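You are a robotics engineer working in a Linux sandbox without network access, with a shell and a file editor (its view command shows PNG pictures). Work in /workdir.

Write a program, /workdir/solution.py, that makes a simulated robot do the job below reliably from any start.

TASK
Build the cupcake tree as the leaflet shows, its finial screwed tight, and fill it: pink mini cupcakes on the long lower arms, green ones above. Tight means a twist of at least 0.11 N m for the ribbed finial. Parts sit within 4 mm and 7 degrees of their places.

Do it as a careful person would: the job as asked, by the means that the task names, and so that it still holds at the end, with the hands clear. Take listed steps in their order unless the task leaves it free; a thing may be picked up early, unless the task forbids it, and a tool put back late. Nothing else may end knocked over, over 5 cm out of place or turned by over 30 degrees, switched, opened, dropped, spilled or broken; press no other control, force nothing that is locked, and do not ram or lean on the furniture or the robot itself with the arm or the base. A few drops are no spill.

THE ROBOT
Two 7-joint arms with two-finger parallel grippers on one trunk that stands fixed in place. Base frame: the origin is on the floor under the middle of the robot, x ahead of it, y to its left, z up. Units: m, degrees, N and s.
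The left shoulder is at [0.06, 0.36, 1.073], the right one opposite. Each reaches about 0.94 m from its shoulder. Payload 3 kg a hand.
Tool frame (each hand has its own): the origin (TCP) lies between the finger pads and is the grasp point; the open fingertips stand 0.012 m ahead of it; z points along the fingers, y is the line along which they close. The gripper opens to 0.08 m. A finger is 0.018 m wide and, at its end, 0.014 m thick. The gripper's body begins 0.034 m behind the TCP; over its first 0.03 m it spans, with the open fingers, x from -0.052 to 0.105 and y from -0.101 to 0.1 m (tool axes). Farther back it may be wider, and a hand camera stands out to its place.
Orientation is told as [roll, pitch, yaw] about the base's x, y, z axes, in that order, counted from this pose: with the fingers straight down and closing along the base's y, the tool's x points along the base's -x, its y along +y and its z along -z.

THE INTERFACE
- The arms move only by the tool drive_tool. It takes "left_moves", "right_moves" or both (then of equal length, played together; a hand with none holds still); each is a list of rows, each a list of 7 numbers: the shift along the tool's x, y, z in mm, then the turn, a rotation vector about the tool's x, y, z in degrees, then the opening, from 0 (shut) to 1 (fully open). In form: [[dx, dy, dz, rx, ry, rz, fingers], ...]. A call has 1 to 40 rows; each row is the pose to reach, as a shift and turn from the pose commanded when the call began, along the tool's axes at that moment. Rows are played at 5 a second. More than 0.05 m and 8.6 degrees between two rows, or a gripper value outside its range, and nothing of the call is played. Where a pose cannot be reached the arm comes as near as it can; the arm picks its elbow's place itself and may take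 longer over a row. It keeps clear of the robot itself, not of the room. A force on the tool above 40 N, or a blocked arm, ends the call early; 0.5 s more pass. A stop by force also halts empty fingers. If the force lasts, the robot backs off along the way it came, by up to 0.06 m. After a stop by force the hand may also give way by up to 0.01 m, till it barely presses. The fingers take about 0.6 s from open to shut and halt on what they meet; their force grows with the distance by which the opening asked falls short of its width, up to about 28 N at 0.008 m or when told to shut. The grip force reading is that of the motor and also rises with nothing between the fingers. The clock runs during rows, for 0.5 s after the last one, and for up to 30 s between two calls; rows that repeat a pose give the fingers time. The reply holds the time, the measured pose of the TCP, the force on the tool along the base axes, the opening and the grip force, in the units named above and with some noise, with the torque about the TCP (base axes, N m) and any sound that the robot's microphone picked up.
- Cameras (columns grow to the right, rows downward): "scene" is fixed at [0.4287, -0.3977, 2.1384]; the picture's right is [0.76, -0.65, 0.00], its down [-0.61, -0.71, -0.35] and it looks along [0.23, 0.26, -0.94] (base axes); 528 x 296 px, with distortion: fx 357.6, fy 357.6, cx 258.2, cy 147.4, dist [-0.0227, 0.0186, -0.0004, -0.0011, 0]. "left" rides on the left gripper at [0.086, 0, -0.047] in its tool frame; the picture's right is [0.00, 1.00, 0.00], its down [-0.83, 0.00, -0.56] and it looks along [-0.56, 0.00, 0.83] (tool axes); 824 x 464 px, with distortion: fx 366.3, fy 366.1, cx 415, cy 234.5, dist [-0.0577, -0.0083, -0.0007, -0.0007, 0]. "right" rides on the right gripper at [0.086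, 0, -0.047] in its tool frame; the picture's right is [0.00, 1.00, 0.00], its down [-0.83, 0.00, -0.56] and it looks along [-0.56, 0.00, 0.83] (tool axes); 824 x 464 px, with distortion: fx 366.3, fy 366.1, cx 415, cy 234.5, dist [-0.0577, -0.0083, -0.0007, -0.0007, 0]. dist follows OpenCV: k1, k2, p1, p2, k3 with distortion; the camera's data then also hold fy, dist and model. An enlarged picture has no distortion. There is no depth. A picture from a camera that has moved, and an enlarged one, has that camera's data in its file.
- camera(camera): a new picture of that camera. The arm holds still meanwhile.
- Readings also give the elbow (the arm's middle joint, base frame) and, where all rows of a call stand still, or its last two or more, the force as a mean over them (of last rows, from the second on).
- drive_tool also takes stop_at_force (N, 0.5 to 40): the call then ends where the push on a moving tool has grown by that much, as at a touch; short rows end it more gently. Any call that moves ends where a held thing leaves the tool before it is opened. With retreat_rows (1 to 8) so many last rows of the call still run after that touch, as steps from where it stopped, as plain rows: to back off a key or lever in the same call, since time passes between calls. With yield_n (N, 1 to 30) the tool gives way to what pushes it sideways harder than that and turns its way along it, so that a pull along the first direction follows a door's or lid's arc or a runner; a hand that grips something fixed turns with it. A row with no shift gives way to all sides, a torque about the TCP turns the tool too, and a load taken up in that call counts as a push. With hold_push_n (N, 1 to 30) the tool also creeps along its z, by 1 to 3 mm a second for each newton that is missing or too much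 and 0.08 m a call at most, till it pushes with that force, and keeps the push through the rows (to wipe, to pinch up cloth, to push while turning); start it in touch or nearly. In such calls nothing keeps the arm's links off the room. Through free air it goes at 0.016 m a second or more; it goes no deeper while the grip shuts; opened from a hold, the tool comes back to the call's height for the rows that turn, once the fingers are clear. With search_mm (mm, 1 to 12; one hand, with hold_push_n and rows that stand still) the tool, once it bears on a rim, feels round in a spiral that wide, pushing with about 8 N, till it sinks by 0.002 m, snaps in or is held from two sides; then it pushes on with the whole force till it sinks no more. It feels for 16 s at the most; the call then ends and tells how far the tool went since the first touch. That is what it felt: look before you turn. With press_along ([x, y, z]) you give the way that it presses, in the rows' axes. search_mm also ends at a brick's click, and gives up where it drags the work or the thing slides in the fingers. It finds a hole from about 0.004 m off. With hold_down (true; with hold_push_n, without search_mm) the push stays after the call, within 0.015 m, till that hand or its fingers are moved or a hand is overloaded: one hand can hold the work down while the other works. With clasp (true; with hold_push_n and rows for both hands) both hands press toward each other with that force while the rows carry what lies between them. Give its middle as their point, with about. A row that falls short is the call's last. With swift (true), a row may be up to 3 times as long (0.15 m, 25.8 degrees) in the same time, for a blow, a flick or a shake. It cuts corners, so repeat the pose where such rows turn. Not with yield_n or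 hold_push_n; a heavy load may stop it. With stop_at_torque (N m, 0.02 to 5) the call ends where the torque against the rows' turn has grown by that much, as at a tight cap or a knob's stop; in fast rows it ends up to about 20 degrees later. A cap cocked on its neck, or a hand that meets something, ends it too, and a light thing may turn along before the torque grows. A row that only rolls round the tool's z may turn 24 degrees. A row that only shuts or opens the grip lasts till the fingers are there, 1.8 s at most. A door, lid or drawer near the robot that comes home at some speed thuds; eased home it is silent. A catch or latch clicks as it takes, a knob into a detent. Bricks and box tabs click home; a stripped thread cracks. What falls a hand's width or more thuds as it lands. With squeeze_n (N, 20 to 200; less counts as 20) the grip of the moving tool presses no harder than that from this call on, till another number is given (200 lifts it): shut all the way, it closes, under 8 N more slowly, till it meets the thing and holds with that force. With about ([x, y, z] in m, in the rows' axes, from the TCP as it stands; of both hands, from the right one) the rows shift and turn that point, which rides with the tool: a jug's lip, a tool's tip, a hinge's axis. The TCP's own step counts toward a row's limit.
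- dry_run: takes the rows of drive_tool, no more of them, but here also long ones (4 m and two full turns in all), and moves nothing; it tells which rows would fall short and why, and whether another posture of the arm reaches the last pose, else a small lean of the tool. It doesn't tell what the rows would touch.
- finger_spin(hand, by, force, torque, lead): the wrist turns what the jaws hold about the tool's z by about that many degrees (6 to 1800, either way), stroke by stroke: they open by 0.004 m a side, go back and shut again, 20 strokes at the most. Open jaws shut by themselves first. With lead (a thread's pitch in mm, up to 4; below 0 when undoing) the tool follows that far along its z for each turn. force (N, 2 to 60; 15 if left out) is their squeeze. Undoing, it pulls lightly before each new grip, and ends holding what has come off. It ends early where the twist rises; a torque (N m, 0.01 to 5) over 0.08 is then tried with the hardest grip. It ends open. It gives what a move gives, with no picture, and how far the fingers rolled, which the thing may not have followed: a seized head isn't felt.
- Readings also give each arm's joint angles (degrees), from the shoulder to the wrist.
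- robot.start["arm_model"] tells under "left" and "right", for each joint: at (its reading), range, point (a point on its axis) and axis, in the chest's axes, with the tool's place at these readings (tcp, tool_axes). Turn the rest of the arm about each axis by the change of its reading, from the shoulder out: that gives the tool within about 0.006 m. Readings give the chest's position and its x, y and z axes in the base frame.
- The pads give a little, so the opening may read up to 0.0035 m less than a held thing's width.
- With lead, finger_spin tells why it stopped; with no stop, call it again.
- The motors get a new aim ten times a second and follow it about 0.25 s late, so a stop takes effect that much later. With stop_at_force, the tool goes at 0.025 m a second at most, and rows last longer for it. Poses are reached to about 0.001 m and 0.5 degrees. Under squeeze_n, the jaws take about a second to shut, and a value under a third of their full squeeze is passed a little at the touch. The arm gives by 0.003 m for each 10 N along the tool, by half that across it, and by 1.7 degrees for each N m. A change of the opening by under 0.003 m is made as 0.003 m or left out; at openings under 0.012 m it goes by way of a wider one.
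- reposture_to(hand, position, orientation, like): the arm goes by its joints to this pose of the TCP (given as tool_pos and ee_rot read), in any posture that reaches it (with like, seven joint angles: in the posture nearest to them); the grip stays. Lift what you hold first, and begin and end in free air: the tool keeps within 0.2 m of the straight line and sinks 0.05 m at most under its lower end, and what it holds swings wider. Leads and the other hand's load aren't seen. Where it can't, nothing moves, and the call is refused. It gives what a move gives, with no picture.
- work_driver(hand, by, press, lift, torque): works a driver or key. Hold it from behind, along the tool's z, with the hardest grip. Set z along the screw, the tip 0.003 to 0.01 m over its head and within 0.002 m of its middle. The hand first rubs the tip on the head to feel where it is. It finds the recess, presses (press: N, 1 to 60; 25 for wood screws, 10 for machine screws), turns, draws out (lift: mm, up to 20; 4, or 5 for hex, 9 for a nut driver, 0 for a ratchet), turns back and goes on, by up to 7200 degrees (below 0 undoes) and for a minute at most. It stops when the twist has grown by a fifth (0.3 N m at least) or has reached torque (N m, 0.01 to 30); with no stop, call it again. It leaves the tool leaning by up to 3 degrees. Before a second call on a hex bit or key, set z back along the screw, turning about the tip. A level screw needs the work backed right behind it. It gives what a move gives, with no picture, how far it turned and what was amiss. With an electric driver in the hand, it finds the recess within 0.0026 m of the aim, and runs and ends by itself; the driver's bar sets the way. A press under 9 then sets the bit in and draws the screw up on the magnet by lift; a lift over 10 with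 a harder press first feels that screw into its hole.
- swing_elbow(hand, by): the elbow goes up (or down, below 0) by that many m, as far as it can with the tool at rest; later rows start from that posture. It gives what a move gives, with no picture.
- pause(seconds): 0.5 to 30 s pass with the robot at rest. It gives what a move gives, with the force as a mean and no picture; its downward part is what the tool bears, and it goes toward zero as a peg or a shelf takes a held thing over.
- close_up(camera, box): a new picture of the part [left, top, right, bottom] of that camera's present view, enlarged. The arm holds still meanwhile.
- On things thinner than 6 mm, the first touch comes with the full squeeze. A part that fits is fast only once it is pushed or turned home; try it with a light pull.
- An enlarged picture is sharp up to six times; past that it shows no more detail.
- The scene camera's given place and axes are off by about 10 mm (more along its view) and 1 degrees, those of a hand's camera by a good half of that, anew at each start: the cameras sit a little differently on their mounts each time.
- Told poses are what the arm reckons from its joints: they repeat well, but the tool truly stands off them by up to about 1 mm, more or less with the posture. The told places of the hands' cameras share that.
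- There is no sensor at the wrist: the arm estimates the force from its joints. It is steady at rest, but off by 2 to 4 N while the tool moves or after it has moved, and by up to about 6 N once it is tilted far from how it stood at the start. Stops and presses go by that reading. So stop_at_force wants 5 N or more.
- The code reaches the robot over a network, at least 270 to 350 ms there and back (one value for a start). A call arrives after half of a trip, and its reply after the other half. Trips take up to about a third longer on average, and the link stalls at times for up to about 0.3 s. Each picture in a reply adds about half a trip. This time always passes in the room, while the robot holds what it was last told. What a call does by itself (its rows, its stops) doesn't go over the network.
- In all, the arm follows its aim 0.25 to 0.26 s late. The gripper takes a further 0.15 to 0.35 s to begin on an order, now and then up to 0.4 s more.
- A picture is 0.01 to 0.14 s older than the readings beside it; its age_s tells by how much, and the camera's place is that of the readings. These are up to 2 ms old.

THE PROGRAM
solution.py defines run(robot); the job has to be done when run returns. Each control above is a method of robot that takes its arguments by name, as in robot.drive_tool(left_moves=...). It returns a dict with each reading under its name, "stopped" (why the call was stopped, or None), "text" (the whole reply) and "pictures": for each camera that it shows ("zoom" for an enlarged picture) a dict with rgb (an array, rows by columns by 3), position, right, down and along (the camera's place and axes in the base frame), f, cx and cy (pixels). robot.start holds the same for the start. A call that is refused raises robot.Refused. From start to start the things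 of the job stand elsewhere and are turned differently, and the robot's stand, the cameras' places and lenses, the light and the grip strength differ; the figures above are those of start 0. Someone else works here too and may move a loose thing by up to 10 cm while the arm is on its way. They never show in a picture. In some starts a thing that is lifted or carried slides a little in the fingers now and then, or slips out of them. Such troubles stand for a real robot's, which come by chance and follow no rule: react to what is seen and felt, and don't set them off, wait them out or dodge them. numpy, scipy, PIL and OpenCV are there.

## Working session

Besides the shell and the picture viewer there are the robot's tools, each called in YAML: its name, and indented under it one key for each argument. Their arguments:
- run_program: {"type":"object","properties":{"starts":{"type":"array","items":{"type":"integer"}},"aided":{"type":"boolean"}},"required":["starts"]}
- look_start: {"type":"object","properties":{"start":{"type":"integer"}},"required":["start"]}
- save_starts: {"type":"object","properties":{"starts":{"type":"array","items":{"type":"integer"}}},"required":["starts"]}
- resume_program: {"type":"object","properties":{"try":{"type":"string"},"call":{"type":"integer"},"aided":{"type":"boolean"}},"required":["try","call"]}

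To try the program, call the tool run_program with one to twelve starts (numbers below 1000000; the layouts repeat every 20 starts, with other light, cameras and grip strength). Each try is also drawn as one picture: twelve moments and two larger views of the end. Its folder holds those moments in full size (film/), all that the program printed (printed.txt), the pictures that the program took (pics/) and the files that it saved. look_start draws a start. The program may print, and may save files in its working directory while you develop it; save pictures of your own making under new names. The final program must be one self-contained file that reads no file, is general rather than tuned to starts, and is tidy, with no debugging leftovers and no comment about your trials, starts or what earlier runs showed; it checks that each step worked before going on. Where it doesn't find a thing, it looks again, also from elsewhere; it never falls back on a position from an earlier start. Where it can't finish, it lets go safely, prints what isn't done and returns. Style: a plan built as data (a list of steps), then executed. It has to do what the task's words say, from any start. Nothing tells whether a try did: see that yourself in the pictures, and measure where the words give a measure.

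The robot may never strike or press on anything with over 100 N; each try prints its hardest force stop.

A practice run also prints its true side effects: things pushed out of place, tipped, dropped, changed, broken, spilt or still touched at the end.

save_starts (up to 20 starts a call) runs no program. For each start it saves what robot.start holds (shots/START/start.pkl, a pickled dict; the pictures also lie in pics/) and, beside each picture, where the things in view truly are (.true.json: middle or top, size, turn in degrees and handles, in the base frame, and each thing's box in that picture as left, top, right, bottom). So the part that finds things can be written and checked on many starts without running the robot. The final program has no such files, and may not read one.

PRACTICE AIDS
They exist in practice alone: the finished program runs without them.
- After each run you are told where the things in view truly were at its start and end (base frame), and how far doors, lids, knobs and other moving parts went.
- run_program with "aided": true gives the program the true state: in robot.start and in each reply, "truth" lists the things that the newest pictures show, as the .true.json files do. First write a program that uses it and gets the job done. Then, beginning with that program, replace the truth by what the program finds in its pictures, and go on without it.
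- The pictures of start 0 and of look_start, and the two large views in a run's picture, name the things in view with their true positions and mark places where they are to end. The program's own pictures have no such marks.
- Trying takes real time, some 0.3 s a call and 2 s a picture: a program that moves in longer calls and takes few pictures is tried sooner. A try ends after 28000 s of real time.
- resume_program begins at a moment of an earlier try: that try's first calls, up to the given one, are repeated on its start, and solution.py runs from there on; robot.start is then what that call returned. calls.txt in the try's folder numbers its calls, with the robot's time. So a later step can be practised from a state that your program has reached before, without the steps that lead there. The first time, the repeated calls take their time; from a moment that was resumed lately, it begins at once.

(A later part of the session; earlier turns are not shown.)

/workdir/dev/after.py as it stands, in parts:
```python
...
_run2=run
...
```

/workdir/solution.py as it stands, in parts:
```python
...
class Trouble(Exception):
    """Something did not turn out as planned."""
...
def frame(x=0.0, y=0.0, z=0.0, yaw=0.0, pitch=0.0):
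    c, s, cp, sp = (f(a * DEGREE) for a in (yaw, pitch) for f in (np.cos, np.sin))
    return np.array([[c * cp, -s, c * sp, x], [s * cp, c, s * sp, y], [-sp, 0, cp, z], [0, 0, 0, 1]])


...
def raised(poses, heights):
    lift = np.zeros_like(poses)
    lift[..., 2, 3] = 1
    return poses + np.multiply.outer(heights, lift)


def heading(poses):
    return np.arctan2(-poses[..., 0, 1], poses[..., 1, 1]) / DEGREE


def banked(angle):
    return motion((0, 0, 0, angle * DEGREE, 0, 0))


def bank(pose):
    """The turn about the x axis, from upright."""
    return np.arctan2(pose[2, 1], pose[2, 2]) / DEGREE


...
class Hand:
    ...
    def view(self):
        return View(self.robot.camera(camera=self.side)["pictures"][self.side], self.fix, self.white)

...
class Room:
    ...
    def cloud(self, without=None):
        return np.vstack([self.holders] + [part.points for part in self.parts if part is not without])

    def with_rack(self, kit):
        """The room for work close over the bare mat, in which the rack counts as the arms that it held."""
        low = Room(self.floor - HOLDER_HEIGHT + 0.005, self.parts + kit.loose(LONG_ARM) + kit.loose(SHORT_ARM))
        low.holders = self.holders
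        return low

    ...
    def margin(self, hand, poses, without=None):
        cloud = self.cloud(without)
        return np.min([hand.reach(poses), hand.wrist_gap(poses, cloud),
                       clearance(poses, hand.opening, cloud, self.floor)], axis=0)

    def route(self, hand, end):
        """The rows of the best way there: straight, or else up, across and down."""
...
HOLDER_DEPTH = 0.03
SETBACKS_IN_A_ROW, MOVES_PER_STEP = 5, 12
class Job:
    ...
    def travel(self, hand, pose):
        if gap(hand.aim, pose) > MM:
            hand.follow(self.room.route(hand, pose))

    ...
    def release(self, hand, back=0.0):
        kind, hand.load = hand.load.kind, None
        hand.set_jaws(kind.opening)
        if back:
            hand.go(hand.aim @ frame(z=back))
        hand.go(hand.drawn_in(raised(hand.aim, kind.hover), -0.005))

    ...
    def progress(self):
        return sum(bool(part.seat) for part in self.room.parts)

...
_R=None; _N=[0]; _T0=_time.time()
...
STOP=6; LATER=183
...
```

```bash
cd /workdir/dev; cat build.py; echo ------; cat after.py; echo ------; cat slip.py; echo ------; cat harness.py; echo -----; cat tip.py; echo ----; cat drop.py
```

```text
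import sys,glob
src=''.join(open(f).read() for f in sorted(glob.glob('/workdir/src/?_*.py')))
a=sys.argv[1:]
if a and a[0]=='final': open('/workdir/solution.py','w').write(src); print(len(src.split('\n')),'lines'); sys.exit()
res=(a[0],int(a[1])) if len(a)>1 else None
open('/workdir/solution.py','w').write(src+'\n\nRESUME=%r; STOP=%r\n'%(res,None)+open('/workdir/dev/harness.py').read())
------

# resume later than the saved state: the hands are taken from the readings, and the parts are looked for anew
_run2=run
def run(robot):
    global _R
    import sys
    _R=_Robot(robot,LATER); job=_U(open('/workdir/runs/%s/state%d.pk'%RESUME,'rb')).load()
    for h in job.hands: h.readings=robot.start; h.aim=h.pose; h.opening=min(.08,max(h.width,.018))
    _Job.__init__=lambda s,r:s.__dict__.update(job.__dict__)
    if STOP: del PLAN[STOP:]
    out=sys.stdout; sys.stdout=open('log.txt','w',buffering=1)
    try: _run(_R)
    except Exception: print(_tb.format_exc()[-900:])
    sys.stdout=out; print(''.join(l[:200].rstrip()+'\n' for l in open('log.txt') if l.startswith(('Setback','Not','Trace')) or 'Error' in l)[:1400],end='')
------

# fault injection: the part slips out near the top of its first lift
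_g=np.random.default_rng(SEED); _go=Hand.go; SETBACKS_IN_A_ROW=12
def _go2(h,pose,stride=0.02):
    name=h.load.kind.name.split()[-1] if h.load else None
    if stride==0.012 and DROPS.get(name,0)>0:
        DROPS[name]-=1; poses=h.glide(h.aim,pose,stride)+[pose]; k=_g.integers(2,len(poses)); w=h.width+.004
        rows=[[*step_of(TOOL@inv(h.aim)@p@TOOL)/spread(1,1,1,1,1,1),(w if i>=k else 0)/FULL_OPENING] for i,p in enumerate(poses)]
        h.readings=h.robot.drive_tool(**{h.side+'_moves':np.array(rows).tolist()}); h.aim=h.pose; h.set_jaws(0.0)
        print('Note slip #%d'%_R.n,name,k,'w %.4f'%h.width); raise Trouble('injected')
    _go(h,pose,stride)
Hand.go=_go2
------
"""dev tail: logs fits, keeps pictures and job states. Appended to the source by dev/build.py"""
import pickle as _pk, os as _os, time as _time, traceback as _tb
np.set_printoptions(precision=2,suppress=True,linewidth=200)
_KINDS={k.name:k for k in KIT}
class _P(_pk.Pickler):
    def persistent_id(s,o):
        if isinstance(o,Kind): return ('kind',o.name)
        if isinstance(o,_Robot): return ('robot',)
        if isinstance(o,type) and o in(Hand,Room,Part,Job): return ('class',o.__name__)
class _U(_pk.Unpickler):
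    def persistent_load(s,p): return _KINDS[p[1]] if p[0]=='kind' else _R if p[0]=='robot' else globals()[p[1]]
_R=None; _N=[0]; _T0=_time.time()
TRUE={'foot':('cupcake tree foot',(0,0,.02)),'post':('six-sided post',(0,0,.104)),'hub':('arm hub',(0,0,.04)),'long arm':('long cup arm',(.055,0,-.0017)),'short arm':('short cup arm',(.035,0,-.0017)),
 'pink cupcake':('pink mini cupcake',(0,0,.0243)),'green cupcake':('green mini cupcake',(0,0,.0243)),'finial':('finial',(0,0,.018))}
class _Robot:
    def __init__(s,r,n=0): s.r=r; s.start=r.start; s.Refused=r.Refused; s.n=n; s.truth=[]; s.seen=[]; s.pic=None; s.t=0; s.lastread=n
    def __getattr__(s,name):
        def f(**k):
            r=getattr(s.r,name)(**k); s.n+=1
            if isinstance(r.get('truth'),list):
                s.truth=r['truth']
                if r.get('pictures'):
                    new=[t for t in s.truth if not any(t['name']==o['name'] and norm(np.subtract(t['centre'],o['centre']))<0.006 for o in s.seen)]
                    if new and s.n>6: print('  #%d truth new:'%s.n,[(t['name'],t['centre'],t['yaw'],t['tilt']) for t in new if t['centre'][2]<0.8 or t['tilt']>3]) if any(t['centre'][2]<0.8 or t['tilt']>3 for t in new) else None
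                    s.seen+=new
            if r.get('pictures'): s.pic=list(r['pictures'].values())[0]
            if 'left_tool_pos' in r: s.t=r['time_s']; s.lastread=s.n
            if r['stopped'] or name=='finger_spin':
                h='left' if 'left_moves' in k or k.get('hand')=='left' else 'right'
                print('  #%d %s F'%(s.n,name),r[h+'_force'],'w',r[h+'_gripper_width'],' | '.join(l for l in r['text'].split('\n') if not l.startswith(('left','right','chest','time_s','truth')))[:300 if name=='finger_spin' else 110])
            elif 'sound' in r['text'] or 'hear' in r['text']: print('  #%d'%s.n,[l for l in r['text'].split('\n') if 'sound' in l or 'hear' in l])
            return r
        return f
def _err(kind,pose):
    name,c=TRUE[kind.name]; c=carried(pose,np.array(c)); T=[t for t in _R.truth if name in t['name']]
    if not T: return ''
    t=min(T,key=lambda t:norm(c-t['centre']))
    return 'err %s yaw %.1f (true tilt %s)'%((c-t['centre'])*1000,wrapped(heading(pose)-t['yaw']-0,60 if kind.name in('foot','post') else kind.symmetry),t['tilt'])
_locate=View.locate; _search=View.search; _quiet=[0]
def _s(s,*a,**k):
    _quiet[0]+=1
    try: return _search(s,*a,**k)
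    finally: _quiet[0]-=1
def _l(s,kind,guess,span,pivot=None):
    f=_locate(s,kind,guess,span,pivot)
    if not _quiet[0]: _log(s,kind,guess,span,pivot,f)
    return f
_bf=View.best_fit
def _b(s,kind,attempts,pivot=None,**k):
    _quiet[0]+=1
    try: f=_bf(s,kind,attempts,pivot,**k)
    finally: _quiet[0]-=1
    _log(s,kind,*attempts[0],pivot,f); return f
View.best_fit=_b
def _log(s,kind,guess,span,pivot,f):
    if 1:
        name='%03d_%s'%(_R.n,kind.name.split()[0]); name+='x'*len([x for x in _os.listdir('.') if x.startswith(name) and x.endswith('jpg')]); d=inv(pivot if pivot is not None else guess@frame(*kind.mark)); d=step_of(d@f.pose@inv(guess)@inv(d))/spread(1,1,1,1,1,1)
        print('  #%d %s%s e%.2f c%.2f moved'%(_R.n,kind.name,' held' if pivot is not None else '',f.edges,f.colours),d.round(1),_err(kind,f.pose),'' if f.good else 'BAD')
        im=np.clip(s.image,0,255).astype(np.uint8); e=kind.edges[kind.edges[:,2]>=kind.sunk-1e-6]
        e=s.showing(e,f.pose); px,ac=s.trace(e,f.pose)
        if len(px):
            t,ok=s.nearest_edges(px,ac,3); tol=max(1.0,0.25*MM*s.scale(carried(f.pose,kind.mark)))
            for p,q,o in zip(px,t,ok):
                if abs(p).max()<2000: cv2.circle(im,(int(p[0]*16),int(p[1]*16)),20,(0,255,0) if o>.3 and norm(p-q)<tol else (255,0,0),-1,cv2.LINE_AA,4)
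        cv2.imwrite(name+'.jpg',im[...,::-1])
        _pk.dump(dict(pic=_R.pic,fix=inv(s.told)@s.pose,white=s.white,kind=kind.name,guess=guess,span=span,pivot=pivot,truth=_R.truth,fit=f.pose),open(name+'.pkl','wb'))
_shows=View.shows
def _sh(s,*a,**k):
    _quiet[0]+=1
    try: return _shows(s,*a,**k)
    finally: _quiet[0]-=1
View.locate=_l; View.search=_s; View.shows=_sh
_vinit=View.__init__
def _vi(s,p,fix,white): _vinit(s,p,fix,white); s.white=white
View.__init__=_vi
def _wrap(cls,name,before=None,after=None):
    f=getattr(cls,name)
    def g(s,*a,**k):
        if before: before(s,*a,**k)
        r=f(s,*a,**k)
        if after: after(s,r,*a,**k)
        return r
    setattr(cls,name,g)
def _state(job,step):
    print('== %s call %d t %.0f'%(step.name,_R.lastread,_R.t),flush=True)
    v,job.views=job.views,[]; _P(open('state%d.pk'%_R.lastread,'wb')).dump(job); job.views=v
_wrap(Job,'place_next',_state); _wrap(Job,'place_foot',_state)
def _stock(job,r,*a,**k):
    print('  survey floor %.4f'%(job.room.floor or 0),len(job.room.parts),[(p.kind.name[:3],*(p.pose[:3,3]*1000).round().astype(int).tolist(),round(heading(p.pose))) for p in job.room.parts if not p.seat])
_wrap(Job,'survey',None,_stock)
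_wrap(Job,'calibrate',None,lambda j,r,h,t:print('  fix',h.side,step_of(h.fix)/spread(1,1,1,1,1,1),'target',t.mark*1000,'floor %.4f'%r))
_wrap(Job,'pick',lambda j,h,p,g,*a,**k:print('  pick',h.side,p.kind.name,p.pose[:3,3]*1000,'yaw %.0f lean %.0f'%(heading(p.pose@g),-np.degrees(np.arcsin(g[2,0])))),lambda j,r,h,*a,**k:print('  holds w %.4f f %s'%(h.width,h.reading('gripper_force')),'J',h.reading('joint angles').round()))
_wrap(Hand,'feel',None,lambda h,r,pose,force:print('  #%d feel %d N'%(_R.n,force),r,'off',(h.pose[:3,3]-pose[:3,3])*1000,'F',h.reading('force'),'J7 %.0f model %.0f'%(h.reading('joint angles')[6],h.roll(h.pose)-45)))
_wrap(Hand,'holds_load',None,lambda h,r:print('  #%d holds_load'%_R.n,r))
_wrap(Job,'stand_up',lambda j,p:print('Note stand_up #%d'%_R.n,p.kind.name,(p.mark*1000).round(),'tilt %.0f heading %.0f'%(tilt(p.pose),heading(p.pose))),lambda j,r,p:print('Note stood #%d'%_R.n,(p.mark*1000).round(),'tilt %.0f'%tilt(p.pose)))
_ff=find_fallen
def find_fallen(*a):
    r=_ff(*a); print('  find_fallen',[((p.mark*1000).round(),tilt(p.pose).round()) for p in r]); return r
_pinch=Hand.pinch; _sj=Hand.set_jaws
def _pn(h,width):
    rec=[]
    def sj(s,w,rows=3): w0=s.width; _sj(s,w,rows); rec.append('%.1f>%.1f:%.1f(%.1f)%s'%(w0*1e3,w*1e3,s.width*1e3,s.reading('gripper_force'),'S' if s.readings['stopped'] else ''))
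    Hand.set_jaws=sj
    try: _pinch(h,width)
    finally: Hand.set_jaws=_sj
    print('  #%d pinch'%_R.n,*rec)
Hand.pinch=_pn
_fo=Hand.follow
def _f(h,poses):
    j0=h.reading('joint angles'); p0=h.pose
    try: _fo(h,poses)
    except Trouble:
        d=lambda p:'%s hd %.0f tilt %.0f roll %.0f'%((p[:3,3]*1000).round(),heading(p),tilt(p),h.roll(p))
        print('  #%d follow failed: from'%_R.n,d(p0),j0,'to',d(poses[-1]),'at',d(h.pose),h.reading('joint angles'),len(poses),[l[:200] for l in h.readings['text'].split('\n') if not l.startswith(('left','right','chest','time_s','truth'))]); raise
Hand.follow=_f
_adj=adjust_camera
def adjust_camera(s,p):
    r=_adj(s,p); print('     misfit %.2f'%(r[2]*1000),step_of(r[0])/spread(1,1,1,1,1,1)); return r
def _traced(name):
    f=getattr(Job,name)
    def g(s):
        try: f(s)
        except (Trouble,_R.Refused): raise
        except Exception: print(_tb.format_exc()[-900:]); raise
    setattr(Job,name,g)
_traced('work'); _traced('finish')
_run=run; _Job=Job
def run(robot):
    global _R,Job
    _R=_Robot(robot,RESUME[1] if RESUME else 0)
    if RESUME:
        job=_U(open('/workdir/runs/%s/state%d.pk'%RESUME,'rb')).load(); _sv=_Job.survey; job.views=[]
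        def _once(s,*a,**k): _Job.survey=_sv
        _Job.survey=_once
        _Job.__init__=lambda s,r:s.__dict__.update(job.__dict__)
    if STOP: del PLAN[STOP:]
    import sys; out=sys.stdout; sys.stdout=open('log.txt','w',buffering=1)
    try: _run(_R)
    except Exception: print(_tb.format_exc()[-900:])
    sys.stdout=out; print(''.join(l[:200].rstrip()+'\n' for l in open('log.txt') if l.startswith(('Setback','Not','Trace')) or 'Error' in l)[:1400],end='')
    print('calls',_R.n,'time',_R.t,'cpu %.0f wall %.0f'%(_time.process_time(),_time.time()-_T0))
-----

# fault injection: the part that was just picked is laid on its side somewhere
_g=np.random.default_rng(SEED); _carry=Job.carry
def _c(job,h,seat,depth,stop):
    part=h.load; name=part.kind.name.split()[-1]
    if DROPS.get(name,0)>0 and part.pose[2,3]<.8 and not getattr(job,'tipped',0)==job.progress() and depth!=HOLDER_DEPTH:
        DROPS[name]-=1; job.tipped=job.progress()
        low=Room(job.room.floor-.03,job.room.parts); low.holders=job.room.holders
        for _ in range(400):
            spot=np.r_[_g.uniform((.63,-.43),(.84,-.2)),job.room.floor+.034]
            pose=frame(*spot,_g.uniform(-180,180),48)
            if cKDTree(job.room.cloud(part)[:,:2]).query(spot[:2])[0]>.03 and low.margin(h,raised(pose,np.array([0,.055])),part).min()>.004:
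                try: job.room.route(h,raised(pose,.055)); break
                except Trouble: pass
        job.travel(h,raised(pose,.055)); h.go(pose); job.release(h)
        print('Note tipped #%d'%_R.n,name,(spot*1000).round(),round(heading(pose))); raise Trouble('injected')
    _carry(job,h,seat,depth,stop)
Job.carry=_c
----
# fault injection: every part is let go during its first lift
_H=float(_os.environ.get('H',0))
def run(robot):
    global _R
    _R=_Robot(robot); import sys; out=sys.stdout; sys.stdout=open('log.txt','w',buffering=1)
    try:
        job=Job(_R); job.prepare(); job.survey(); g=np.random.default_rng(int(robot.start['pictures']['left']['rgb'].sum()))
        for kind in(LONG_ARM,SHORT_ARM,PINK,GREEN,FINIAL,HUB,POST):
            for part in job.room.loose(kind):
                hand=job.hands[0] if part.mark[1]>0.08 else job.hands[1]; job.make_way(hand); hand.opening=kind.opening
                m=np.min([job.room.margin(hand,raised(part.pose@kind.grips,h))-1e-4*abs(kind.grips[:,2,0])*57 for h in(0,kind.hover)],axis=0)
                grip=kind.grips[np.argmax(np.minimum(m,.012)-1e-5*abs(hand.roll(part.pose@kind.grips)))]
                try: job.pick(hand,part,grip,0.002)
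                except Trouble as t: print('Setback',t); hand.load=None; hand.set_jaws(kind.opening); hand.go(raised(hand.aim,kind.hover)); continue
                k=int(g.integers(1,4)); o=[hand.opening/.08]*k+[(kind.width+.006)/.08]*(6-k)
                v=(TOOL[:3,:3]@hand.aim[:3,:3].T@UP)*11
                hand.readings=_R.drive_tool(**{hand.side+'_moves':[[*(v*(i+1)).tolist(),0,0,0,o[i]] for i in range(6)]}); hand.aim=hand.pose; hand.load=None; hand.opening=kind.width+.006
                hand.set_jaws(kind.opening); hand.go(raised(hand.aim,.03)); hand.view()
                T=[t for t in _R.truth if TRUE[kind.name][0] in t['name']]; c=carried(part.pose,np.array(TRUE[kind.name][1]))
                if T:
                    t=min(T,key=lambda t:norm(c-t['centre'])); print('Not',kind.name[:5],k,((t['centre']-c)*1000).round().astype(int),t['tilt'],'#%d'%_R.n)
        for x,y,z in LOOKOUTS:
            for hand in sorted(job.hands,key=lambda hand:hand.sign*hand.aim[1,3]):
                hand.opening=FULL_OPENING; job.travel(hand,frame(x,y*hand.sign,z,pitch=LOOKOUT_PITCH)); hand.view()
                _pk.dump(dict(pic=_R.pic,fix=hand.fix,white=hand.white,truth=_R.truth,floor=job.room.floor),open('%03d_look.pkl'%_R.n,'wb'))
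    except Exception: print(_tb.format_exc()[-900:])
    sys.stdout=out; print(' | '.join(l[:200].rstrip().replace('Not ','') for l in open('log.txt') if l.startswith(('Setback','Not','Trace')) or 'Error' in l)[:900])
```

```bash
cd /workdir; ls runs/048_start39/*.pk | tail -8; ls runs/048_start40/*.pk | tail -8; sed -n '/call 173/,$p' runs/048_start40/log.txt | cut -c1-220 | head -50; sed -n '170,205p' runs/048_start40/calls.txt | cut -c1-120
```

```text
runs/048_start39/state371.pk
runs/048_start39/state374.pk
runs/048_start39/state389.pk
runs/048_start39/state402.pk
runs/048_start39/state417.pk
runs/048_start39/state53.pk
runs/048_start39/state73.pk
runs/048_start39/state91.pk
runs/048_start40/state110.pk
runs/048_start40/state133.pk
runs/048_start40/state155.pk
runs/048_start40/state173.pk
runs/048_start40/state39.pk
runs/048_start40/state54.pk
runs/048_start40/state76.pk
runs/048_start40/state93.pk
== short arms call 173 t 347
  #176 hub e0.96 c1.00 moved [ 0.2  0.1 -0.2 -0.   0.  -0.1]  
  pick right short arm [655.57  51.44 780.56] yaw -1 lean -10
  #178 short arm e0.92 c1.00 moved [-0.5  1.  -1.3  0.1  0.2  0.5]  
  #181 feel 8 N False off [-0.01  0.38  0.26] F [-0.5 -0.6 -0.2] J7 57 model 34
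  #183 drive_tool F [0.4, 0.3, -0.8] w 0.0 stopped in row 7 (right hand): the held thing left the tool; the commanded pose is now the measured one
  #183 follow failed: from [668.  52. 794.] hd -0 tilt 10 roll 79 [ 16.   53.8  23.1  84.8 -36.9  40.4  56.9] to [669.  52. 874.] hd -0 tilt 10 roll 79 at [669.  52. 872.] hd -0 tilt 10 roll 79 [ 14.4  45.9  25.7  86.7 -
Setback: the right hand did not get where it should: stopped in row 7 (right hand): the held thing left the tool; the commanded pose is now the measured one
  #183 holds_load False
  survey floor 0.7499 16 [('pin', 653, -273, 749, -18), ('pin', 653, -422, 749, -109), ('pin', 653, -349, 750, 112), ('gre', 727, -423, 749, -114), ('gre', 729, -274, 751, 153), ('gre', 727, -347, 751, 41), ('sho', 655, 
  #204 short arm e0.20 c0.07 moved [ 4.8 -3.6  0.5 -0.2  0.3  1.1]  BAD
  #206 short arm e0.13 c0.03 moved [ 0.1 -0.1  0.2  0.  -0.1 -0. ]  BAD
  #208 short arm e0.22 c0.23 moved [-2.9  3.4 -0.3  0.3 -0.1 -2.3]  BAD
  #210 short arm e0.16 c0.15 moved [ 2.1  1.8 -0.4  0.1 -0.9 -3.7]  BAD
  #212 short arm e0.22 c0.15 moved [-2.2 -2.7 -0.2 -0.5  0.1  2.1]  BAD
  #214 short arm e0.19 c0.11 moved [ 0.1 -2.1  0.4 -0.   0.3  1.3]  BAD
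  find_fallen [(array([673.,  -1., 758.]), np.float64(34.0))]
  #216 short arm e0.17 c0.52 moved [2.4 1.2 0.1 0.7 0.2 1. ]  BAD
  #218 short arm e0.21 c0.23 moved [ 7.   2.7  1.1  0.3  1.  -0.3]  BAD
Setback: a short arm is not to be found
  survey floor 0.7499 16 [('pin', 653, -273, 749, -18), ('pin', 653, -422, 749, -109), ('pin', 653, -349, 750, 112), ('gre', 727, -423, 749, -114), ('gre', 729, -274, 751, 153), ('gre', 727, -347, 751, 41), ('sho', 655, 
  #237 short arm e0.23 c0.07 moved [ 1.8 -3.5  0.3  0.3 -0.1 -0.5]  BAD
  #239 short arm e0.15 c0.03 moved [ 3.7 -1.7  0.3  0.1  0.2 -0.5]  BAD
  #241 short arm e0.19 c0.23 moved [-2.1  3.6  0.5 -0.1  0.3 -2.9]  BAD
  #243 short arm e0.16 c0.15 moved [ 2.9  1.2 -0.3  0.6 -0.  -5. ]  BAD
  #245 short arm e0.23 c0.15 moved [-2.5 -2.6  0.   0.2 -0.2  2.4]  BAD
  #247 short arm e0.18 c0.11 moved [-0.2 -2.5  0.6  0.5  0.1  0.7]  BAD
  find_fallen [(array([676.,   2., 760.]), np.float64(31.0))]
  #250 short arm e0.17 c0.92 moved [ 4.9 -2.3  0.5  0.2 -0.  -1.8]  BAD
  #252 short arm e0.18 c0.92 moved [ 2.7 -2.9  1.1 -0.4  0.4  2.1]  BAD
Setback: a short arm is not to be found
  survey floor 0.7499 16 [('pin', 653, -273, 749, -18), ('pin', 653, -422, 749, -109), ('pin', 653, -349, 750, 112), ('gre', 727, -423, 749, -114), ('gre', 729, -274, 751, 153), ('gre', 727, -347, 751, 41), ('sho', 655, 
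  #271 short arm e0.19 c0.07 moved [ 4.3 -3.5  0.3  0.   0.3 -0.8]  BAD
  #273 short arm e0.18 c0.03 moved [ 4.5 -1.3  0.4 -0.1  0.2 -0.4]  BAD
  #275 short arm e0.23 c0.23 moved [-2.2  3.2  0.3  0.1  0.4 -3. ]  BAD
  #277 short arm e0.14 c0.15 moved [ 2.6  2.5 -0.1 -0.1 -0.4 -3.6]  BAD
  #279 short arm e0.22 c0.11 moved [-2.4 -2.3 -0.4 -0.4  0.3  2.4]  BAD
  #281 short arm e0.19 c0.11 moved [-1.3 -1.9 -0.1  0.2 -0.4  1. ]  BAD
  find_fallen [(array([675.,   1., 756.]), np.float64(37.0))]
  #284 short arm e0.15 c1.00 moved [ 0.1  1.  -0.2 -0.2  0.  -2.3]  BAD
  #286 short arm e0.17 c0.92 moved [-0.3  0.3  0.5  0.3 -0.3  2.4]  BAD
Setback: a short arm is not to be found
  survey floor 0.7499 16 [('pin', 653, -273, 749, -18), ('pin', 653, -422, 749, -109), ('pin', 653, -349, 750, 112), ('gre', 727, -423, 749, -114), ('gre', 729, -274, 751, 153), ('gre', 727, -347, 751, 41), ('sho', 655, 
  #305 short arm e0.21 c0.03 moved [ 4.3 -3.5  0.1  0.1  0.3 -0.3]  BAD
  #307 short arm e0.16 c0.03 moved [ 4.4  1.9  0.7  0.3  0.3 -0.4]  BAD
  #309 short arm e0.18 c0.15 moved [ 4.   1.5 -0.6 -0.1 -0.7 -3.7]  BAD
  #311 short arm e0.13 c0.15 moved [ 2.5  1.  -0.3 -0.1 -0.6 -3.3]  BAD
  #313 short arm e0.21 c0.11 moved [-2.5 -2.  -0.1 -0.2 -0.2  3. ]  BAD
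  #315 short arm e0.19 c0.11 moved [-1.  -2.7  0.2 -0.  -0.1 -0.1]  BAD
  find_fallen [(array([676.,   3., 758.]), np.float64(33.0))]
170 338.5 s drive_tool
171 343.8 s drive_tool
172 345.4 s drive_tool
173 346.9 s drive_tool
174 347.2 s close_up
175 350.0 s drive_tool
176 350.4 s close_up
177 354.0 s drive_tool
178 354.4 s close_up
179 355.1 s camera
180 357.0 s drive_tool
181 360.5 s drive_tool
182 362.4 s drive_tool
183 364.6 s drive_tool
184 366.5 s drive_tool
185 368.3 s drive_tool
186 370.8 s drive_tool
187 371.1 s camera
188 374.1 s drive_tool
189 374.4 s camera
190 378.9 s drive_tool
191 379.2 s camera
192 381.3 s drive_tool
193 381.7 s camera
194 385.1 s drive_tool
195 385.4 s camera
196 387.7 s drive_tool
197 388.1 s camera
198 391.9 s drive_tool
199 392.2 s camera
200 394.5 s drive_tool
201 394.8 s camera
202 398.1 s drive_tool
203 400.9 s drive_tool
204 401.2 s close_up
205 404.3 s drive_tool
```

```bash
cd /workdir; cut -c1-200 runs/049_start39/log.txt | head -40
```

```text
  #376 truth new: [('cupcake tree foot', [0.751, -0.061, 0.77], -40.0, 0), ('pink mini cupcake', [0.695, -0.386, 0.77], 144.0, 107), ('green mini cupcake', [0.73, -0.272, 0.774], -90.0, 0), ('green mi
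  #376 pink cupcake e0.74 c1.00 moved [-3.8 -2.7  1.4  3.8 -4.5  2.1] err [-4.08 -1.23  5.41] yaw -1.7 (true tilt 107) 
== pink cupcakes call 375 t 905
Note stand_up #376 pink cupcake [ 691. -387.  775.] tilt 100 heading -138
  pick right pink cupcake [ 708.54 -371.06  779.7 ] yaw 43 lean 76
  #378 pink cupcake e0.87 c1.00 moved [ 3.9  2.  -2.1 -3.6  4.5  1.9] err [-0.62 -0.88  2.02] yaw 1.4 (true tilt 107) 
  #381 drive_tool F [-0.7, -1.1, -0.7] w 0.0558 stopped in row 2 (right hand): the force on the tool changed by as much as was asked; the commanded pose now l
  #381 feel 6 N True off [ 0.22  0.24 32.5 ] F [-0.7 -1.1 -0.7] J7 -67 model -48
  #382 drive_tool F [-0.2, -0.8, -0.7] w 0.0558 stopped in row 1 (right hand): the force on the tool changed by as much as was asked; the commanded pose now l
  #382 feel 6 N True off [ 0.12  1.04 31.7 ] F [-0.2 -0.8 -0.7] J7 -67 model -48
Setback: the right hand met something over the pink cupcake
  survey floor 0.7506 17 [('gre', 730, -423, 751, -4), ('gre', 732, -274, 751, 91), ('gre', 731, -349, 750, -134), ('pin', 711, -370, 778, -135)]
  #390 pink cupcake e0.77 c1.00 moved [ -2.4  -1.2   1.2   0.7   1.5 -11.7] err [-2.85 -1.22  3.94] yaw -1.1 (true tilt 107) 
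== pink cupcakes call 389 t 942
Note stand_up #390 pink cupcake [ 692. -387.  774.] tilt 106 heading -132
  pick right pink cupcake [ 708.46 -370.49  780.64] yaw 46 lean 76
  #392 pink cupcake e0.73 c1.00 moved [ 2.2  2.  -0.6 -0.3 -0.7  0.5] err [-0.79 -1.53  1.73] yaw -1.0 (true tilt 107) 
  #395 drive_tool F [0.1, -0.6, 0.5] w 0.0558 stopped in row 1 (right hand): the force on the tool changed by as much as was asked; the commanded pose now l
  #395 feel 6 N True off [ 0.23 -0.78 34.71] F [ 0.1 -0.6  0.5] J7 -61 model -49
  #396 drive_tool F [-0.2, -0.4, 0.8] w 0.0558 stopped in row 1 (right hand): the force on the tool changed by as much as was asked; the commanded pose now l
  #396 feel 6 N True off [ 0.03 -0.28 33.81] F [-0.2 -0.4  0.8] J7 -61 model -49
Setback: the right hand met something over the pink cupcake
  survey floor 0.7506 17 [('gre', 730, -423, 751, -4), ('gre', 732, -274, 751, 91), ('gre', 731, -349, 750, -134), ('pin', 710, -371, 778, -132)]
  #404 pink cupcake e0.66 c1.00 moved [-1.8 -1.4  0.3 -0.2  0.2  0.4] err [-2.14 -1.3   3.58] yaw -0.9 (true tilt 107) 
== pink cupcakes call 403 t 977
Note stand_up #404 pink cupcake [ 693. -387.  774.] tilt 106 heading -132
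  pick right pink cupcake [ 709.02 -370.37  780.11] yaw 46 lean 76
  #406 pink cupcake e0.79 c0.96 moved [ 1.7  1.5 -0.5 -0.1 -0.4  0.9] err [-0.53 -1.52  1.92] yaw -1.0 (true tilt 107) 
  #410 drive_tool F [0.4, -1.5, 0.3] w 0.0558 stopped in row 1 (right hand): the force on the tool changed by as much as was asked; the commanded pose now l
  #410 feel 6 N True off [ 0.28 -0.91 34.81] F [ 0.4 -1.5  0.3] J7 -52 model -49
  #411 drive_tool F [-0.1, -0.8, 0.0] w 0.0558 stopped in row 1 (right hand): the force on the tool changed by as much as was asked; the commanded pose now l
  #411 feel 6 N True off [ 0.58 -1.41 34.31] F [-0.1 -0.8  0. ] J7 -52 model -49
Setback: the right hand met something over the pink cupcake
  survey floor 0.7506 17 [('gre', 730, -423, 751, -4), ('gre', 732, -274, 751, 91), ('gre', 731, -349, 750, -134), ('pin', 711, -371, 778, -132)]
  #419 pink cupcake e0.79 c1.00 moved [-2.6 -2.3  1.2  0.9  0.6 -3.8] err [-3.36 -1.48  4.35] yaw -0.9 (true tilt 107) 
== pink cupcakes call 418 t 1014
Note stand_up #419 pink cupcake [ 692. -387.  774.] tilt 106 heading -132
  pick right pink cupcake [ 708.07 -370.81  780.9 ] yaw 45 lean 76
  #421 pink cupcake e0.88 c1.00 moved [ 2.4  2.2 -1.1 -0.2 -0.6 -5.5] err [-0.87 -1.46  2.04] yaw 0.9 (true tilt 107) 
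  #426 drive_tool F [0.7, -0.1, -0.2] w 0.0558 stopped in row 1 (right hand): the force on the tool changed by as much as was asked; the commanded pose now l
```

```bash
cd /workdir; python3 dev/build.py 048_start40 173; cat dev/after.py >> solution.py; cat >> solution.py <<'E'

LATER=202
_run_later=run
def run(robot):
    global RESUME,STOP
    if robot.start['time_s']<500: STOP=6; return _run_later(robot)
    RESUME=('048_start39',374); STOP=8; return _run2(robot)
E
```

```text
(no output)
```

resume_program:
  try: "048_start40"
  call: 202
  aided: true

```text
start 40: the program ran to its end; ended at 525 s after 62 calls; force stops 0; side effects: none; picture: runs/052_start40/film.png
truly, at the start (base frame, m): cupcake tree foot middle [0.795, -0.05, 0.77], turned -60.0 degrees; six-sided post middle [0.855, -0.21, 0.858], turned -90.0 degrees; arm hub middle [0.655, -0.19, 0.79], turned -90.0 degrees; long cup arm middle [0.71, 0.322, 0.778], turned 0.0 degrees; pink mini cupcake middle [0.655, -0.272, 0.774], turned -90.0 degrees; long cup arm middle [0.71, 0.214, 0.778], turned 0.0 degrees; pink mini cupcake middle [0.655, -0.347, 0.774], turned -90.0 degrees; long cup arm middle [0.71, 0.106, 0.778], turned 0.0 degrees; pink mini cupcake middle [0.655, -0.422, 0.774], turned -90.0 degrees; arm hub middle [0.743, -0.19, 0.79], turned -90.0 degrees; short cup arm middle [0.69, 0.268, 0.778], turned 0.0 degrees; green mini cupcake middle [0.73, -0.272, 0.774], turned -90.0 degrees; short cup arm middle [0.69, 0.16, 0.778], turned 0.0 degrees; green mini cupcake middle [0.73, -0.347, 0.774], turned -90.0 degrees; short cup arm middle [0.69, 0.052, 0.778], turned 0.0 degrees; green mini cupcake middle [0.73, -0.422, 0.774], turned -90.0 degrees
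truly, at the end (base frame, m): cupcake tree foot middle [0.751, -0.062, 0.77], turned -41.0 degrees; six-sided post middle [0.751, -0.062, 0.866], turned -101.0 degrees; arm hub middle [0.751, -0.062, 0.836], turned -41.0 degrees; long cup arm middle [0.68, -0.087, 0.873], turned -161.0 degrees; pink mini cupcake middle [0.655, -0.272, 0.774], turned -90.0 degrees; long cup arm middle [0.766, 0.013, 0.873], turned 79.0 degrees; pink mini cupcake middle [0.655, -0.347, 0.774], turned -90.0 degrees; long cup arm middle [0.809, -0.112, 0.873], turned -41.0 degrees; pink mini cupcake middle [0.655, -0.422, 0.774], turned -90.0 degrees; arm hub middle [0.752, -0.062, 0.916], turned -101.0 degrees; short cup arm middle [0.709, -0.026, 0.954], turned 139.0 degrees; green mini cupcake middle [0.73, -0.272, 0.774], turned -90.0 degrees; short cup arm middle [0.741, -0.117, 0.954], turned -101.0 degrees; green mini cupcake middle [0.73, -0.347, 0.774], turned -90.0 degrees; short cup arm middle [0.804, -0.044, 0.954], turned 19.0 degrees; green mini cupcake middle [0.73, -0.422, 0.774], turned -90.0 degrees
```

resume_program:
  try: "048_start39"
  call: 374
  aided: true

```text
start 39: the program ran to its end; ended at 1009 s after 54 calls; force stops 0; side effects: none; picture: runs/053_start39/film.png
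truly, at the start (base frame, m): cupcake tree foot middle [0.795, -0.05, 0.77], turned -60.0 degrees; six-sided post middle [0.855, -0.21, 0.858], turned -90.0 degrees; arm hub middle [0.655, -0.19, 0.79], turned -90.0 degrees; long cup arm middle [0.71, 0.322, 0.778], turned 0.0 degrees; pink mini cupcake middle [0.655, -0.272, 0.774], turned -90.0 degrees; long cup arm middle [0.71, 0.214, 0.778], turned 0.0 degrees; pink mini cupcake middle [0.655, -0.347, 0.774], turned -90.0 degrees; long cup arm middle [0.71, 0.106, 0.778], turned 0.0 degrees; pink mini cupcake middle [0.655, -0.422, 0.774], turned -90.0 degrees; arm hub middle [0.743, -0.19, 0.79], turned -90.0 degrees; short cup arm middle [0.69, 0.268, 0.778], turned 0.0 degrees; green mini cupcake middle [0.73, -0.272, 0.774], turned -90.0 degrees; short cup arm middle [0.69, 0.16, 0.778], turned 0.0 degrees; green mini cupcake middle [0.73, -0.347, 0.774], turned -90.0 degrees; short cup arm middle [0.69, 0.052, 0.778], turned 0.0 degrees; green mini cupcake middle [0.73, -0.422, 0.774], turned -90.0 degrees
truly, at the end (base frame, m): cupcake tree foot middle [0.751, -0.061, 0.77], turned -40.0 degrees; six-sided post middle [0.751, -0.061, 0.866], turned -43.0 degrees; arm hub middle [0.751, -0.061, 0.836], turned -43.0 degrees; long cup arm middle [0.679, -0.083, 0.873], turned -163.0 degrees; pink mini cupcake middle [0.833, -0.138, 0.91], turned -87.0 degrees; long cup arm middle [0.769, 0.013, 0.873], turned 77.0 degrees; pink mini cupcake middle [0.646, -0.094, 0.911], turned 1.0 degrees; long cup arm middle [0.807, -0.113, 0.873], turned -43.0 degrees; pink mini cupcake middle [0.777, 0.047, 0.911], turned -164.0 degrees; arm hub middle [0.751, -0.061, 0.916], turned -103.0 degrees; short cup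 arm middle [0.711, -0.022, 0.954], turned 137.0 degrees; green mini cupcake middle [0.73, -0.272, 0.774], turned -90.0 degrees; short cup arm middle [0.738, -0.115, 0.954], turned -103.0 degrees; green mini cupcake middle [0.73, -0.347, 0.774], turned -90.0 degrees; short cup arm middle [0.805, -0.045, 0.954], turned 16.0 degrees; green mini cupcake middle [0.832, -0.425, 0.774], turned -93.0 degrees
Note stand_up #376 pink cupcake [ 692. -387.  774.] tilt 106 heading -132
Note stood #390 [ 692. -387.  774.] tilt 106
Note stand_up #390 pink cupcake [ 692. -387.  774.] tilt 106 heading -132
Note stood #408 [ 656. -425.  775.] tilt 0
calls 428 time 1009.1 cpu 18 wall 152
```

```bash
cd /workdir; cut -c1-200 runs/052_start40/log.txt | head -60; echo; cut -c1-200 runs/053_start39/log.txt | head -60
```

```text
  #204 truth new: [('cupcake tree foot', [0.751, -0.062, 0.77], -41.0, 0), ('pink mini cupcake', [0.655, -0.272, 0.774], -90.0, 0), ('pink mini cupcake', [0.655, -0.347, 0.774], -90.0, 0), ('pink mini
  survey floor 0.7499 17 [('pin', 653, -273, 749, -18), ('pin', 653, -422, 749, -109), ('pin', 653, -349, 750, 112), ('gre', 727, -423, 749, -114), ('gre', 729, -274, 751, 153), ('gre', 727, -347, 751
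== short arms call 205 t 405
  #209 hub e0.97 c1.00 moved [ 0.2 -0.1 -0.7  0.   0.1 -0. ] err [-0.74  0.46 -1.6 ] yaw -0.1 (true tilt 0) 
  pick right short arm [655.57  51.44 780.56] yaw -1 lean -10
  #211 short arm e0.92 c1.00 moved [-0.1  1.1 -1.2  0.1  0.2  1.3] err [ 0.37 -0.14 -0.25] yaw 0.7 (true tilt 0) 
  #214 feel 8 N False off [-0.19  0.02  0.05] F [-0.7  0.3 -0.5] J7 56 model 34
  holds w 0.0071 f 34.0 J [ 14.  46.  26.  87. -33.  47.  54.]
  #217 short arm held e0.90 c0.90 moved [ 0.   0.5 -1.   0.  -1.1 -0. ] err [ 1.03  0.79 -1.02] yaw 0.5 (true tilt 0) 
  #219 truth new: [('short cup arm', [0.804, -0.045, 0.988], 18.0, 4)]
  #219 short arm held e0.94 c0.90 moved [ 0.3  0.3 -0.8  0.   4.2 -0. ] err [-0.02  1.1  -1.04] yaw 0.6 (true tilt 4) 
  #221 drive_tool F [-0.6, -0.6, 0.0] w 0.0071 stopped in row 2 (right hand): the force on the tool changed by as much as was asked; the commanded pose now l
  #221 feel 6 N True off [0.47 1.35 9.09] F [-0.6 -0.6  0. ] J7 19 model 4
  #224 short arm e0.90 c1.00 moved [ 1.4 -0.2 -0.1  0.   1.1 -0.4] err [ 0.3   0.87 -1.31] yaw -0.5 (true tilt 1) 
== short arms call 223 t 439
  #227 hub e0.91 c0.96 moved [ 0.6 -0.7  1.1 -0.3  0.1 -0.1] err [ 0.11 -0.25 -0.48] yaw -0.2 (true tilt 0) 
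  pick left short arm [655.27 266.69 780.15] yaw -180 lean 0
  #229 short arm e0.97 c1.00 moved [ 0.3  0.8  0.1  0.2 -0.   0.1] err [ 0.57 -0.33  0.59] yaw 0.3 (true tilt 0) 
  #232 feel 8 N False off [-0.38  0.38 -0.82] F [ 0.   1.  -0.4] J7 -194 model -171
  holds w 0.0067 f 33.9 J [-134.  -34.  141.  112.   30.   45. -190.]
  #235 short arm held e0.82 c1.00 moved [-0.   0.3  0.3 -0.2 -0.2 -0.1] err [ 0.44 -0.32  0.72] yaw 0.2 (true tilt 0) 
  #238 truth new: [('short cup arm', [0.71, -0.026, 0.987], 139.0, 4)]
  #238 short arm held e0.83 c1.00 moved [-0.5  0.1 -0.4 -0.9 -3.9 -0. ] err [0.09 0.36 0.19] yaw -0.3 (true tilt 4) 
  #241 drive_tool F [-0.4, 0.4, -0.2] w 0.0067 stopped in row 2 (left hand): the force on the tool changed by as much as was asked; the commanded pose now li
  #241 feel 6 N True off [-0.25  0.54  9.36] F [-0.4  0.4 -0.2] J7 -22 model -10
  #244 short arm e0.92 c1.00 moved [ 1.1  0.8 -0.2 -0.5  0.5 -0.3] err [-0.08 -0.09 -0.3 ] yaw -0.5 (true tilt 1) 
== short arms call 243 t 481
  #247 hub e0.82 c0.92 moved [-0.8  1.2 -0.6  0.2 -0.   0. ] err [-0.04  0.71 -1.11] yaw -0.2 (true tilt 0) 
  pick right short arm [655.58 159.3  780.63] yaw 179 lean 10
  #249 short arm e0.98 c1.00 moved [-0.9  0.9 -1.1  0.1 -0.1  0.3] err [-0.26 -0.22 -0.22] yaw -0.2 (true tilt 0) 
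  #252 feel 8 N False off [ 0.23 -0.11  0.45] F [-0.2  0.4 -0.5] J7 -119 model -139
  holds w 0.0071 f 34.0 J [  20.   64.   39.   59.  -47.   63. -120.]
  #255 short arm held e0.85 c1.00 moved [ 0.2  0.3 -0.   0.  -0.2 -0. ] err [-0.33  0.73 -0.28] yaw -0.3 (true tilt 0) 
  #258 truth new: [('short cup arm', [0.74, -0.116, 0.989], -101.0, 4)]
  #258 short arm held e0.89 c1.00 moved [-0.3  0.4 -0.9  0.1 -4.3  0. ] err [-0.46  0.35 -0.43] yaw -0.2 (true tilt 4) 
  #260 drive_tool F [1.1, -0.3, 0.2] w 0.0071 stopped in row 2 (right hand): the force on the tool changed by as much as was asked; the commanded pose now l
  #260 feel 6 N True off [ 0.28 -0.05  8.09] F [ 1.1 -0.3  0.2] J7 -44 model -57
  #263 short arm e0.98 c1.00 moved [ 1.2  0.7 -0.8  0.2  0.8  0.2] err [-0.22 -0.16 -1.22] yaw 0.1 (true tilt 1) 
The tree is built and filled.

  #376 truth new: [('cupcake tree foot', [0.751, -0.061, 0.77], -40.0, 0), ('pink mini cupcake', [0.695, -0.386, 0.77], 144.0, 107), ('green mini cupcake', [0.73, -0.272, 0.774], -90.0, 0), ('green mi
  #376 pink cupcake e0.82 c1.00 moved [-2.5 -2.1  1.   0.9  1.1 -8.8] err [-3.18 -1.09  4.19] yaw -1.1 (true tilt 107) 
== pink cupcakes call 375 t 905
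Note stand_up #376 pink cupcake [ 692. -387.  774.] tilt 106 heading -132
  pick right green cupcake [ 729.66 -423.43  750.83] yaw -44 lean 0
  #378 green cupcake e0.71 c1.00 moved [0.1 1.5 0.8 0.4 0.4 1.6] err [-0.1   0.09  1.97] yaw 2.2 (true tilt 0) 
  #381 feel 6 N False off [ 0.15 -0.57 -0.26] F [0.7 1.6 0.1] J7 32 model 38
  #383 pinch 55.8>45.5:46.0(0.1) 46.0>43.7:43.3(1.0)
  holds w 0.0433 f 0.2 J [ 2. 40. -8. 98.  8. 44. 33.]
  #386 green cupcake held e0.92 c0.73 moved [-3.  -0.3  1.4 -0.1 -4.8 -0. ] err [-2.45  2.29  3.46] yaw -2.5 (true tilt 0) 
  #388 feel 6 N False off [0.53 0.55 1.09] F [ 1.   1.4 -0.4] J7 36 model 40
Note stood #390 [ 692. -387.  774.] tilt 106
== pink cupcakes call 390 t 934
Note stand_up #390 pink cupcake [ 692. -387.  774.] tilt 106 heading -132
  pick right pink cupcake [ 708.21 -370.39  780.74] yaw 46 lean 76
  #392 truth new: [('green mini cupcake', [0.832, -0.425, 0.774], -93.0, 0)]
  #392 pink cupcake e0.74 c1.00 moved [ 2.3  2.4 -0.7 -0.5 -0.2 -0.9] err [-0.72 -1.5   1.86] yaw -0.3 (true tilt 107) 
  #397 feel 6 N False off [ 0.    0.76 -0.01] F [ 0.   0.6 -1. ] J7 -64 model -49
  #399 drive_tool F [-0.9, -0.7, -2.0] w 0.0425 stopped in row 1 (right hand): the held thing left the tool; the commanded pose is now the measured one
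  #399 pinch 56.2>45.5:45.2(0.0) 45.2>42.9:42.5(0.6)S
  holds w 0.0425 f 0.3 J [-47.  42.  42. 120.  -0.  12. -63.]
  #403 feel 6 N False off [-0.06 -0.19  0.09] F [-1.1 -2.1 -2.5] J7 39 model 91
  #408 truth new: [('pink mini cupcake', [0.655, -0.425, 0.774], -31.0, 0)]
  #408 pink cupcake e0.73 c1.00 moved [-1.7 -0.7  0.9  0.3  0.1  0.7] err [ 0.51 -0.23  1.77] yaw 0.8 (true tilt 0) 
Note stood #408 [ 656. -425.  775.] tilt 0
== pink cupcakes call 407 t 973
  #410 long arm e0.92 c1.00 moved [-0.3  0.5 -0.1 -0.3 -0.   0.1] err [ 0.34 -0.55  1.5 ] yaw -0.2 (true tilt 1) 
  pick right pink cupcake [ 655.39 -425.24  751.47] yaw -0 lean 0
  #412 pink cupcake e0.77 c1.00 moved [ 0.1  0.2  0.4 -0.  -0.1 -0.5] err [ 0.38 -0.36  2.15] yaw 0.3 (true tilt 0) 
  #416 feel 6 N False off [-0.12 -0.02  0.15] F [1.3 0.9 1.5] J7 -5 model -6
  #418 drive_tool F [1.4, 0.8, 1.5] w 0.0425 stopped in row 1 (right hand): the held thing left the tool; the commanded pose is now the measured one
  #418 pinch 56.6>45.5:45.2(0.0) 45.2>42.9:42.5(0.8)S
  holds w 0.0425 f 0.6 J [ -7.  29.   1. 116.  -1.  34.  -5.]
  #420 pink cupcake held e0.97 c0.74 moved [-0.3  0.  -1.2 -0.2 -2.9 -0. ] err [-0.06 -0.07 -0.  ] yaw 0.3 (true tilt 0) 
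  #422 pink cupcake held e0.97 c0.74 moved [-0.3  0.1 -1.2 -0.2 -2.7 -0. ] err [-0.62 -0.36  0.76] yaw 0.6 (true tilt 2) 
  #424 feel 6 N False off [0.39 0.11 0.14] F [1.4 0.7 0.9] J7 -2 model -8
  #427 pink cupcake e0.73 c1.00 moved [-0.8  0.1  1.  -0.1 -0.1 -0.1] err [-0.16  0.19  0.92] yaw 0.7 (true tilt 1) 
The tree is built and filled.
```

```bash
cd /workdir; cat > dev/tumble.py <<'E'

# fault injection: the arm that was just picked is banked and let go over the mat
_g=np.random.default_rng(SEED); _carry=Job.carry; SETBACKS_IN_A_ROW=6
def _c(job,h,seat,depth,stop):
    part=h.load; name=part.kind.name.split()[-1]
    if DROPS.get(name,0)>0 and part.pose[2,3]<.8 and not getattr(job,'tipped',0)==job.progress() and depth!=HOLDER_DEPTH:
        DROPS[name]-=1; job.tipped=job.progress()
        low=job.room.with_rack(job.kit)
        for _ in range(3000):
            spot=np.r_[_g.uniform(*AREA),job.room.floor+_g.uniform(.1,.13)]
            pose=frame(*spot,_g.uniform(-180,180))@banked(_g.choice((-1,1))*_g.uniform(*BANK))
            if cKDTree(job.room.cloud(part)[:,:2]).query(spot[:2])[0]>.04 and low.margin(h,raised(pose,np.array([0,.055])),part).min()>.01:
                try: job.room.route(h,pose); break
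                except Trouble: pass
        job.travel(h,pose); job.release(h); h.view()
        print('Note tumbled #%d'%_R.n,name,(spot*1000).round(),round(heading(pose)),round(bank(pose)),[(t['centre'],t['yaw'],t['tilt']) for t in _R.truth if 'cup arm' in t['name'] and t['tilt']>6]); raise Trouble('injected')
    _carry(job,h,seat,depth,stop)
Job.carry=_c
E
python3 dev/build.py 048_start40 173; echo "STOP=6; SEED=1; DROPS={'arm':3}; AREA=((.6,.03),(.8,.3)); BANK=(60,80)" >> solution.py; cat dev/tumble.py >> solution.py
```

```text
(no output)
```

resume_program:
  try: "048_start40"
  call: 173
  aided: true

```text
start 40: the program ran to its end; ended at 738 s after 171 calls; force stops 0; side effects: none; picture: runs/054_start40/film.png
truly, at the start (base frame, m): cupcake tree foot middle [0.795, -0.05, 0.77], turned -60.0 degrees; six-sided post middle [0.855, -0.21, 0.858], turned -90.0 degrees; arm hub middle [0.655, -0.19, 0.79], turned -90.0 degrees; long cup arm middle [0.71, 0.322, 0.778], turned 0.0 degrees; pink mini cupcake middle [0.655, -0.272, 0.774], turned -90.0 degrees; long cup arm middle [0.71, 0.214, 0.778], turned 0.0 degrees; pink mini cupcake middle [0.655, -0.347, 0.774], turned -90.0 degrees; long cup arm middle [0.71, 0.106, 0.778], turned 0.0 degrees; pink mini cupcake middle [0.655, -0.422, 0.774], turned -90.0 degrees; arm hub middle [0.743, -0.19, 0.79], turned -90.0 degrees; short cup arm middle [0.69, 0.268, 0.778], turned 0.0 degrees; green mini cupcake middle [0.73, -0.272, 0.774], turned -90.0 degrees; short cup arm middle [0.69, 0.16, 0.778], turned 0.0 degrees; green mini cupcake middle [0.73, -0.347, 0.774], turned -90.0 degrees; short cup arm middle [0.69, 0.052, 0.778], turned 0.0 degrees; green mini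 cupcake middle [0.73, -0.422, 0.774], turned -90.0 degrees
truly, at the end (base frame, m): cupcake tree foot middle [0.751, -0.062, 0.77], turned -41.0 degrees; six-sided post middle [0.751, -0.062, 0.866], turned -101.0 degrees; arm hub middle [0.751, -0.062, 0.836], turned -41.0 degrees; long cup arm middle [0.68, -0.087, 0.873], turned -161.0 degrees; pink mini cupcake middle [0.655, -0.272, 0.774], turned -90.0 degrees; long cup arm middle [0.766, 0.013, 0.873], turned 79.0 degrees; pink mini cupcake middle [0.655, -0.347, 0.774], turned -90.0 degrees; long cup arm middle [0.809, -0.112, 0.873], turned -41.0 degrees; pink mini cupcake middle [0.655, -0.422, 0.774], turned -90.0 degrees; arm hub middle [0.751, -0.062, 0.916], turned -100.0 degrees; short cup arm middle [0.684, 0.243, 0.77], turned -44.0 degrees; green mini cupcake middle [0.73, -0.272, 0.774], turned -90.0 degrees; short cup arm middle [0.741, -0.117, 0.954], turned -100.0 degrees; green mini cupcake middle [0.73, -0.347, 0.774], turned -90.0 degrees; short cup arm middle [0.804, -0.043, 0.954], turned 20.0 degrees; green mini cupcake middle [0.73, -0.422, 0.774], turned -90.0 degrees
Note tumbled #188 arm [605.  75. 872.] -150 66 [([0.628, 0.06, 0.771], 179.0, 50)]
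Setback: injected
Note tumbled #260 arm [665. 285. 879.] 177 61 [([0.684, 0.244, 0.77], -45.0, 48)]
Setback: injected
Setback: no hand has room to place a short arm
Setback: no hand has room to place a short arm
Setback: no hand has room to place a short arm
Setback: no hand has room to place a short arm
Setback: no hand has room to place a short arm
Setback: no hand has room to place a short arm
Not done: short arms
calls 344 time 737.7 cpu 88 wall 534
```

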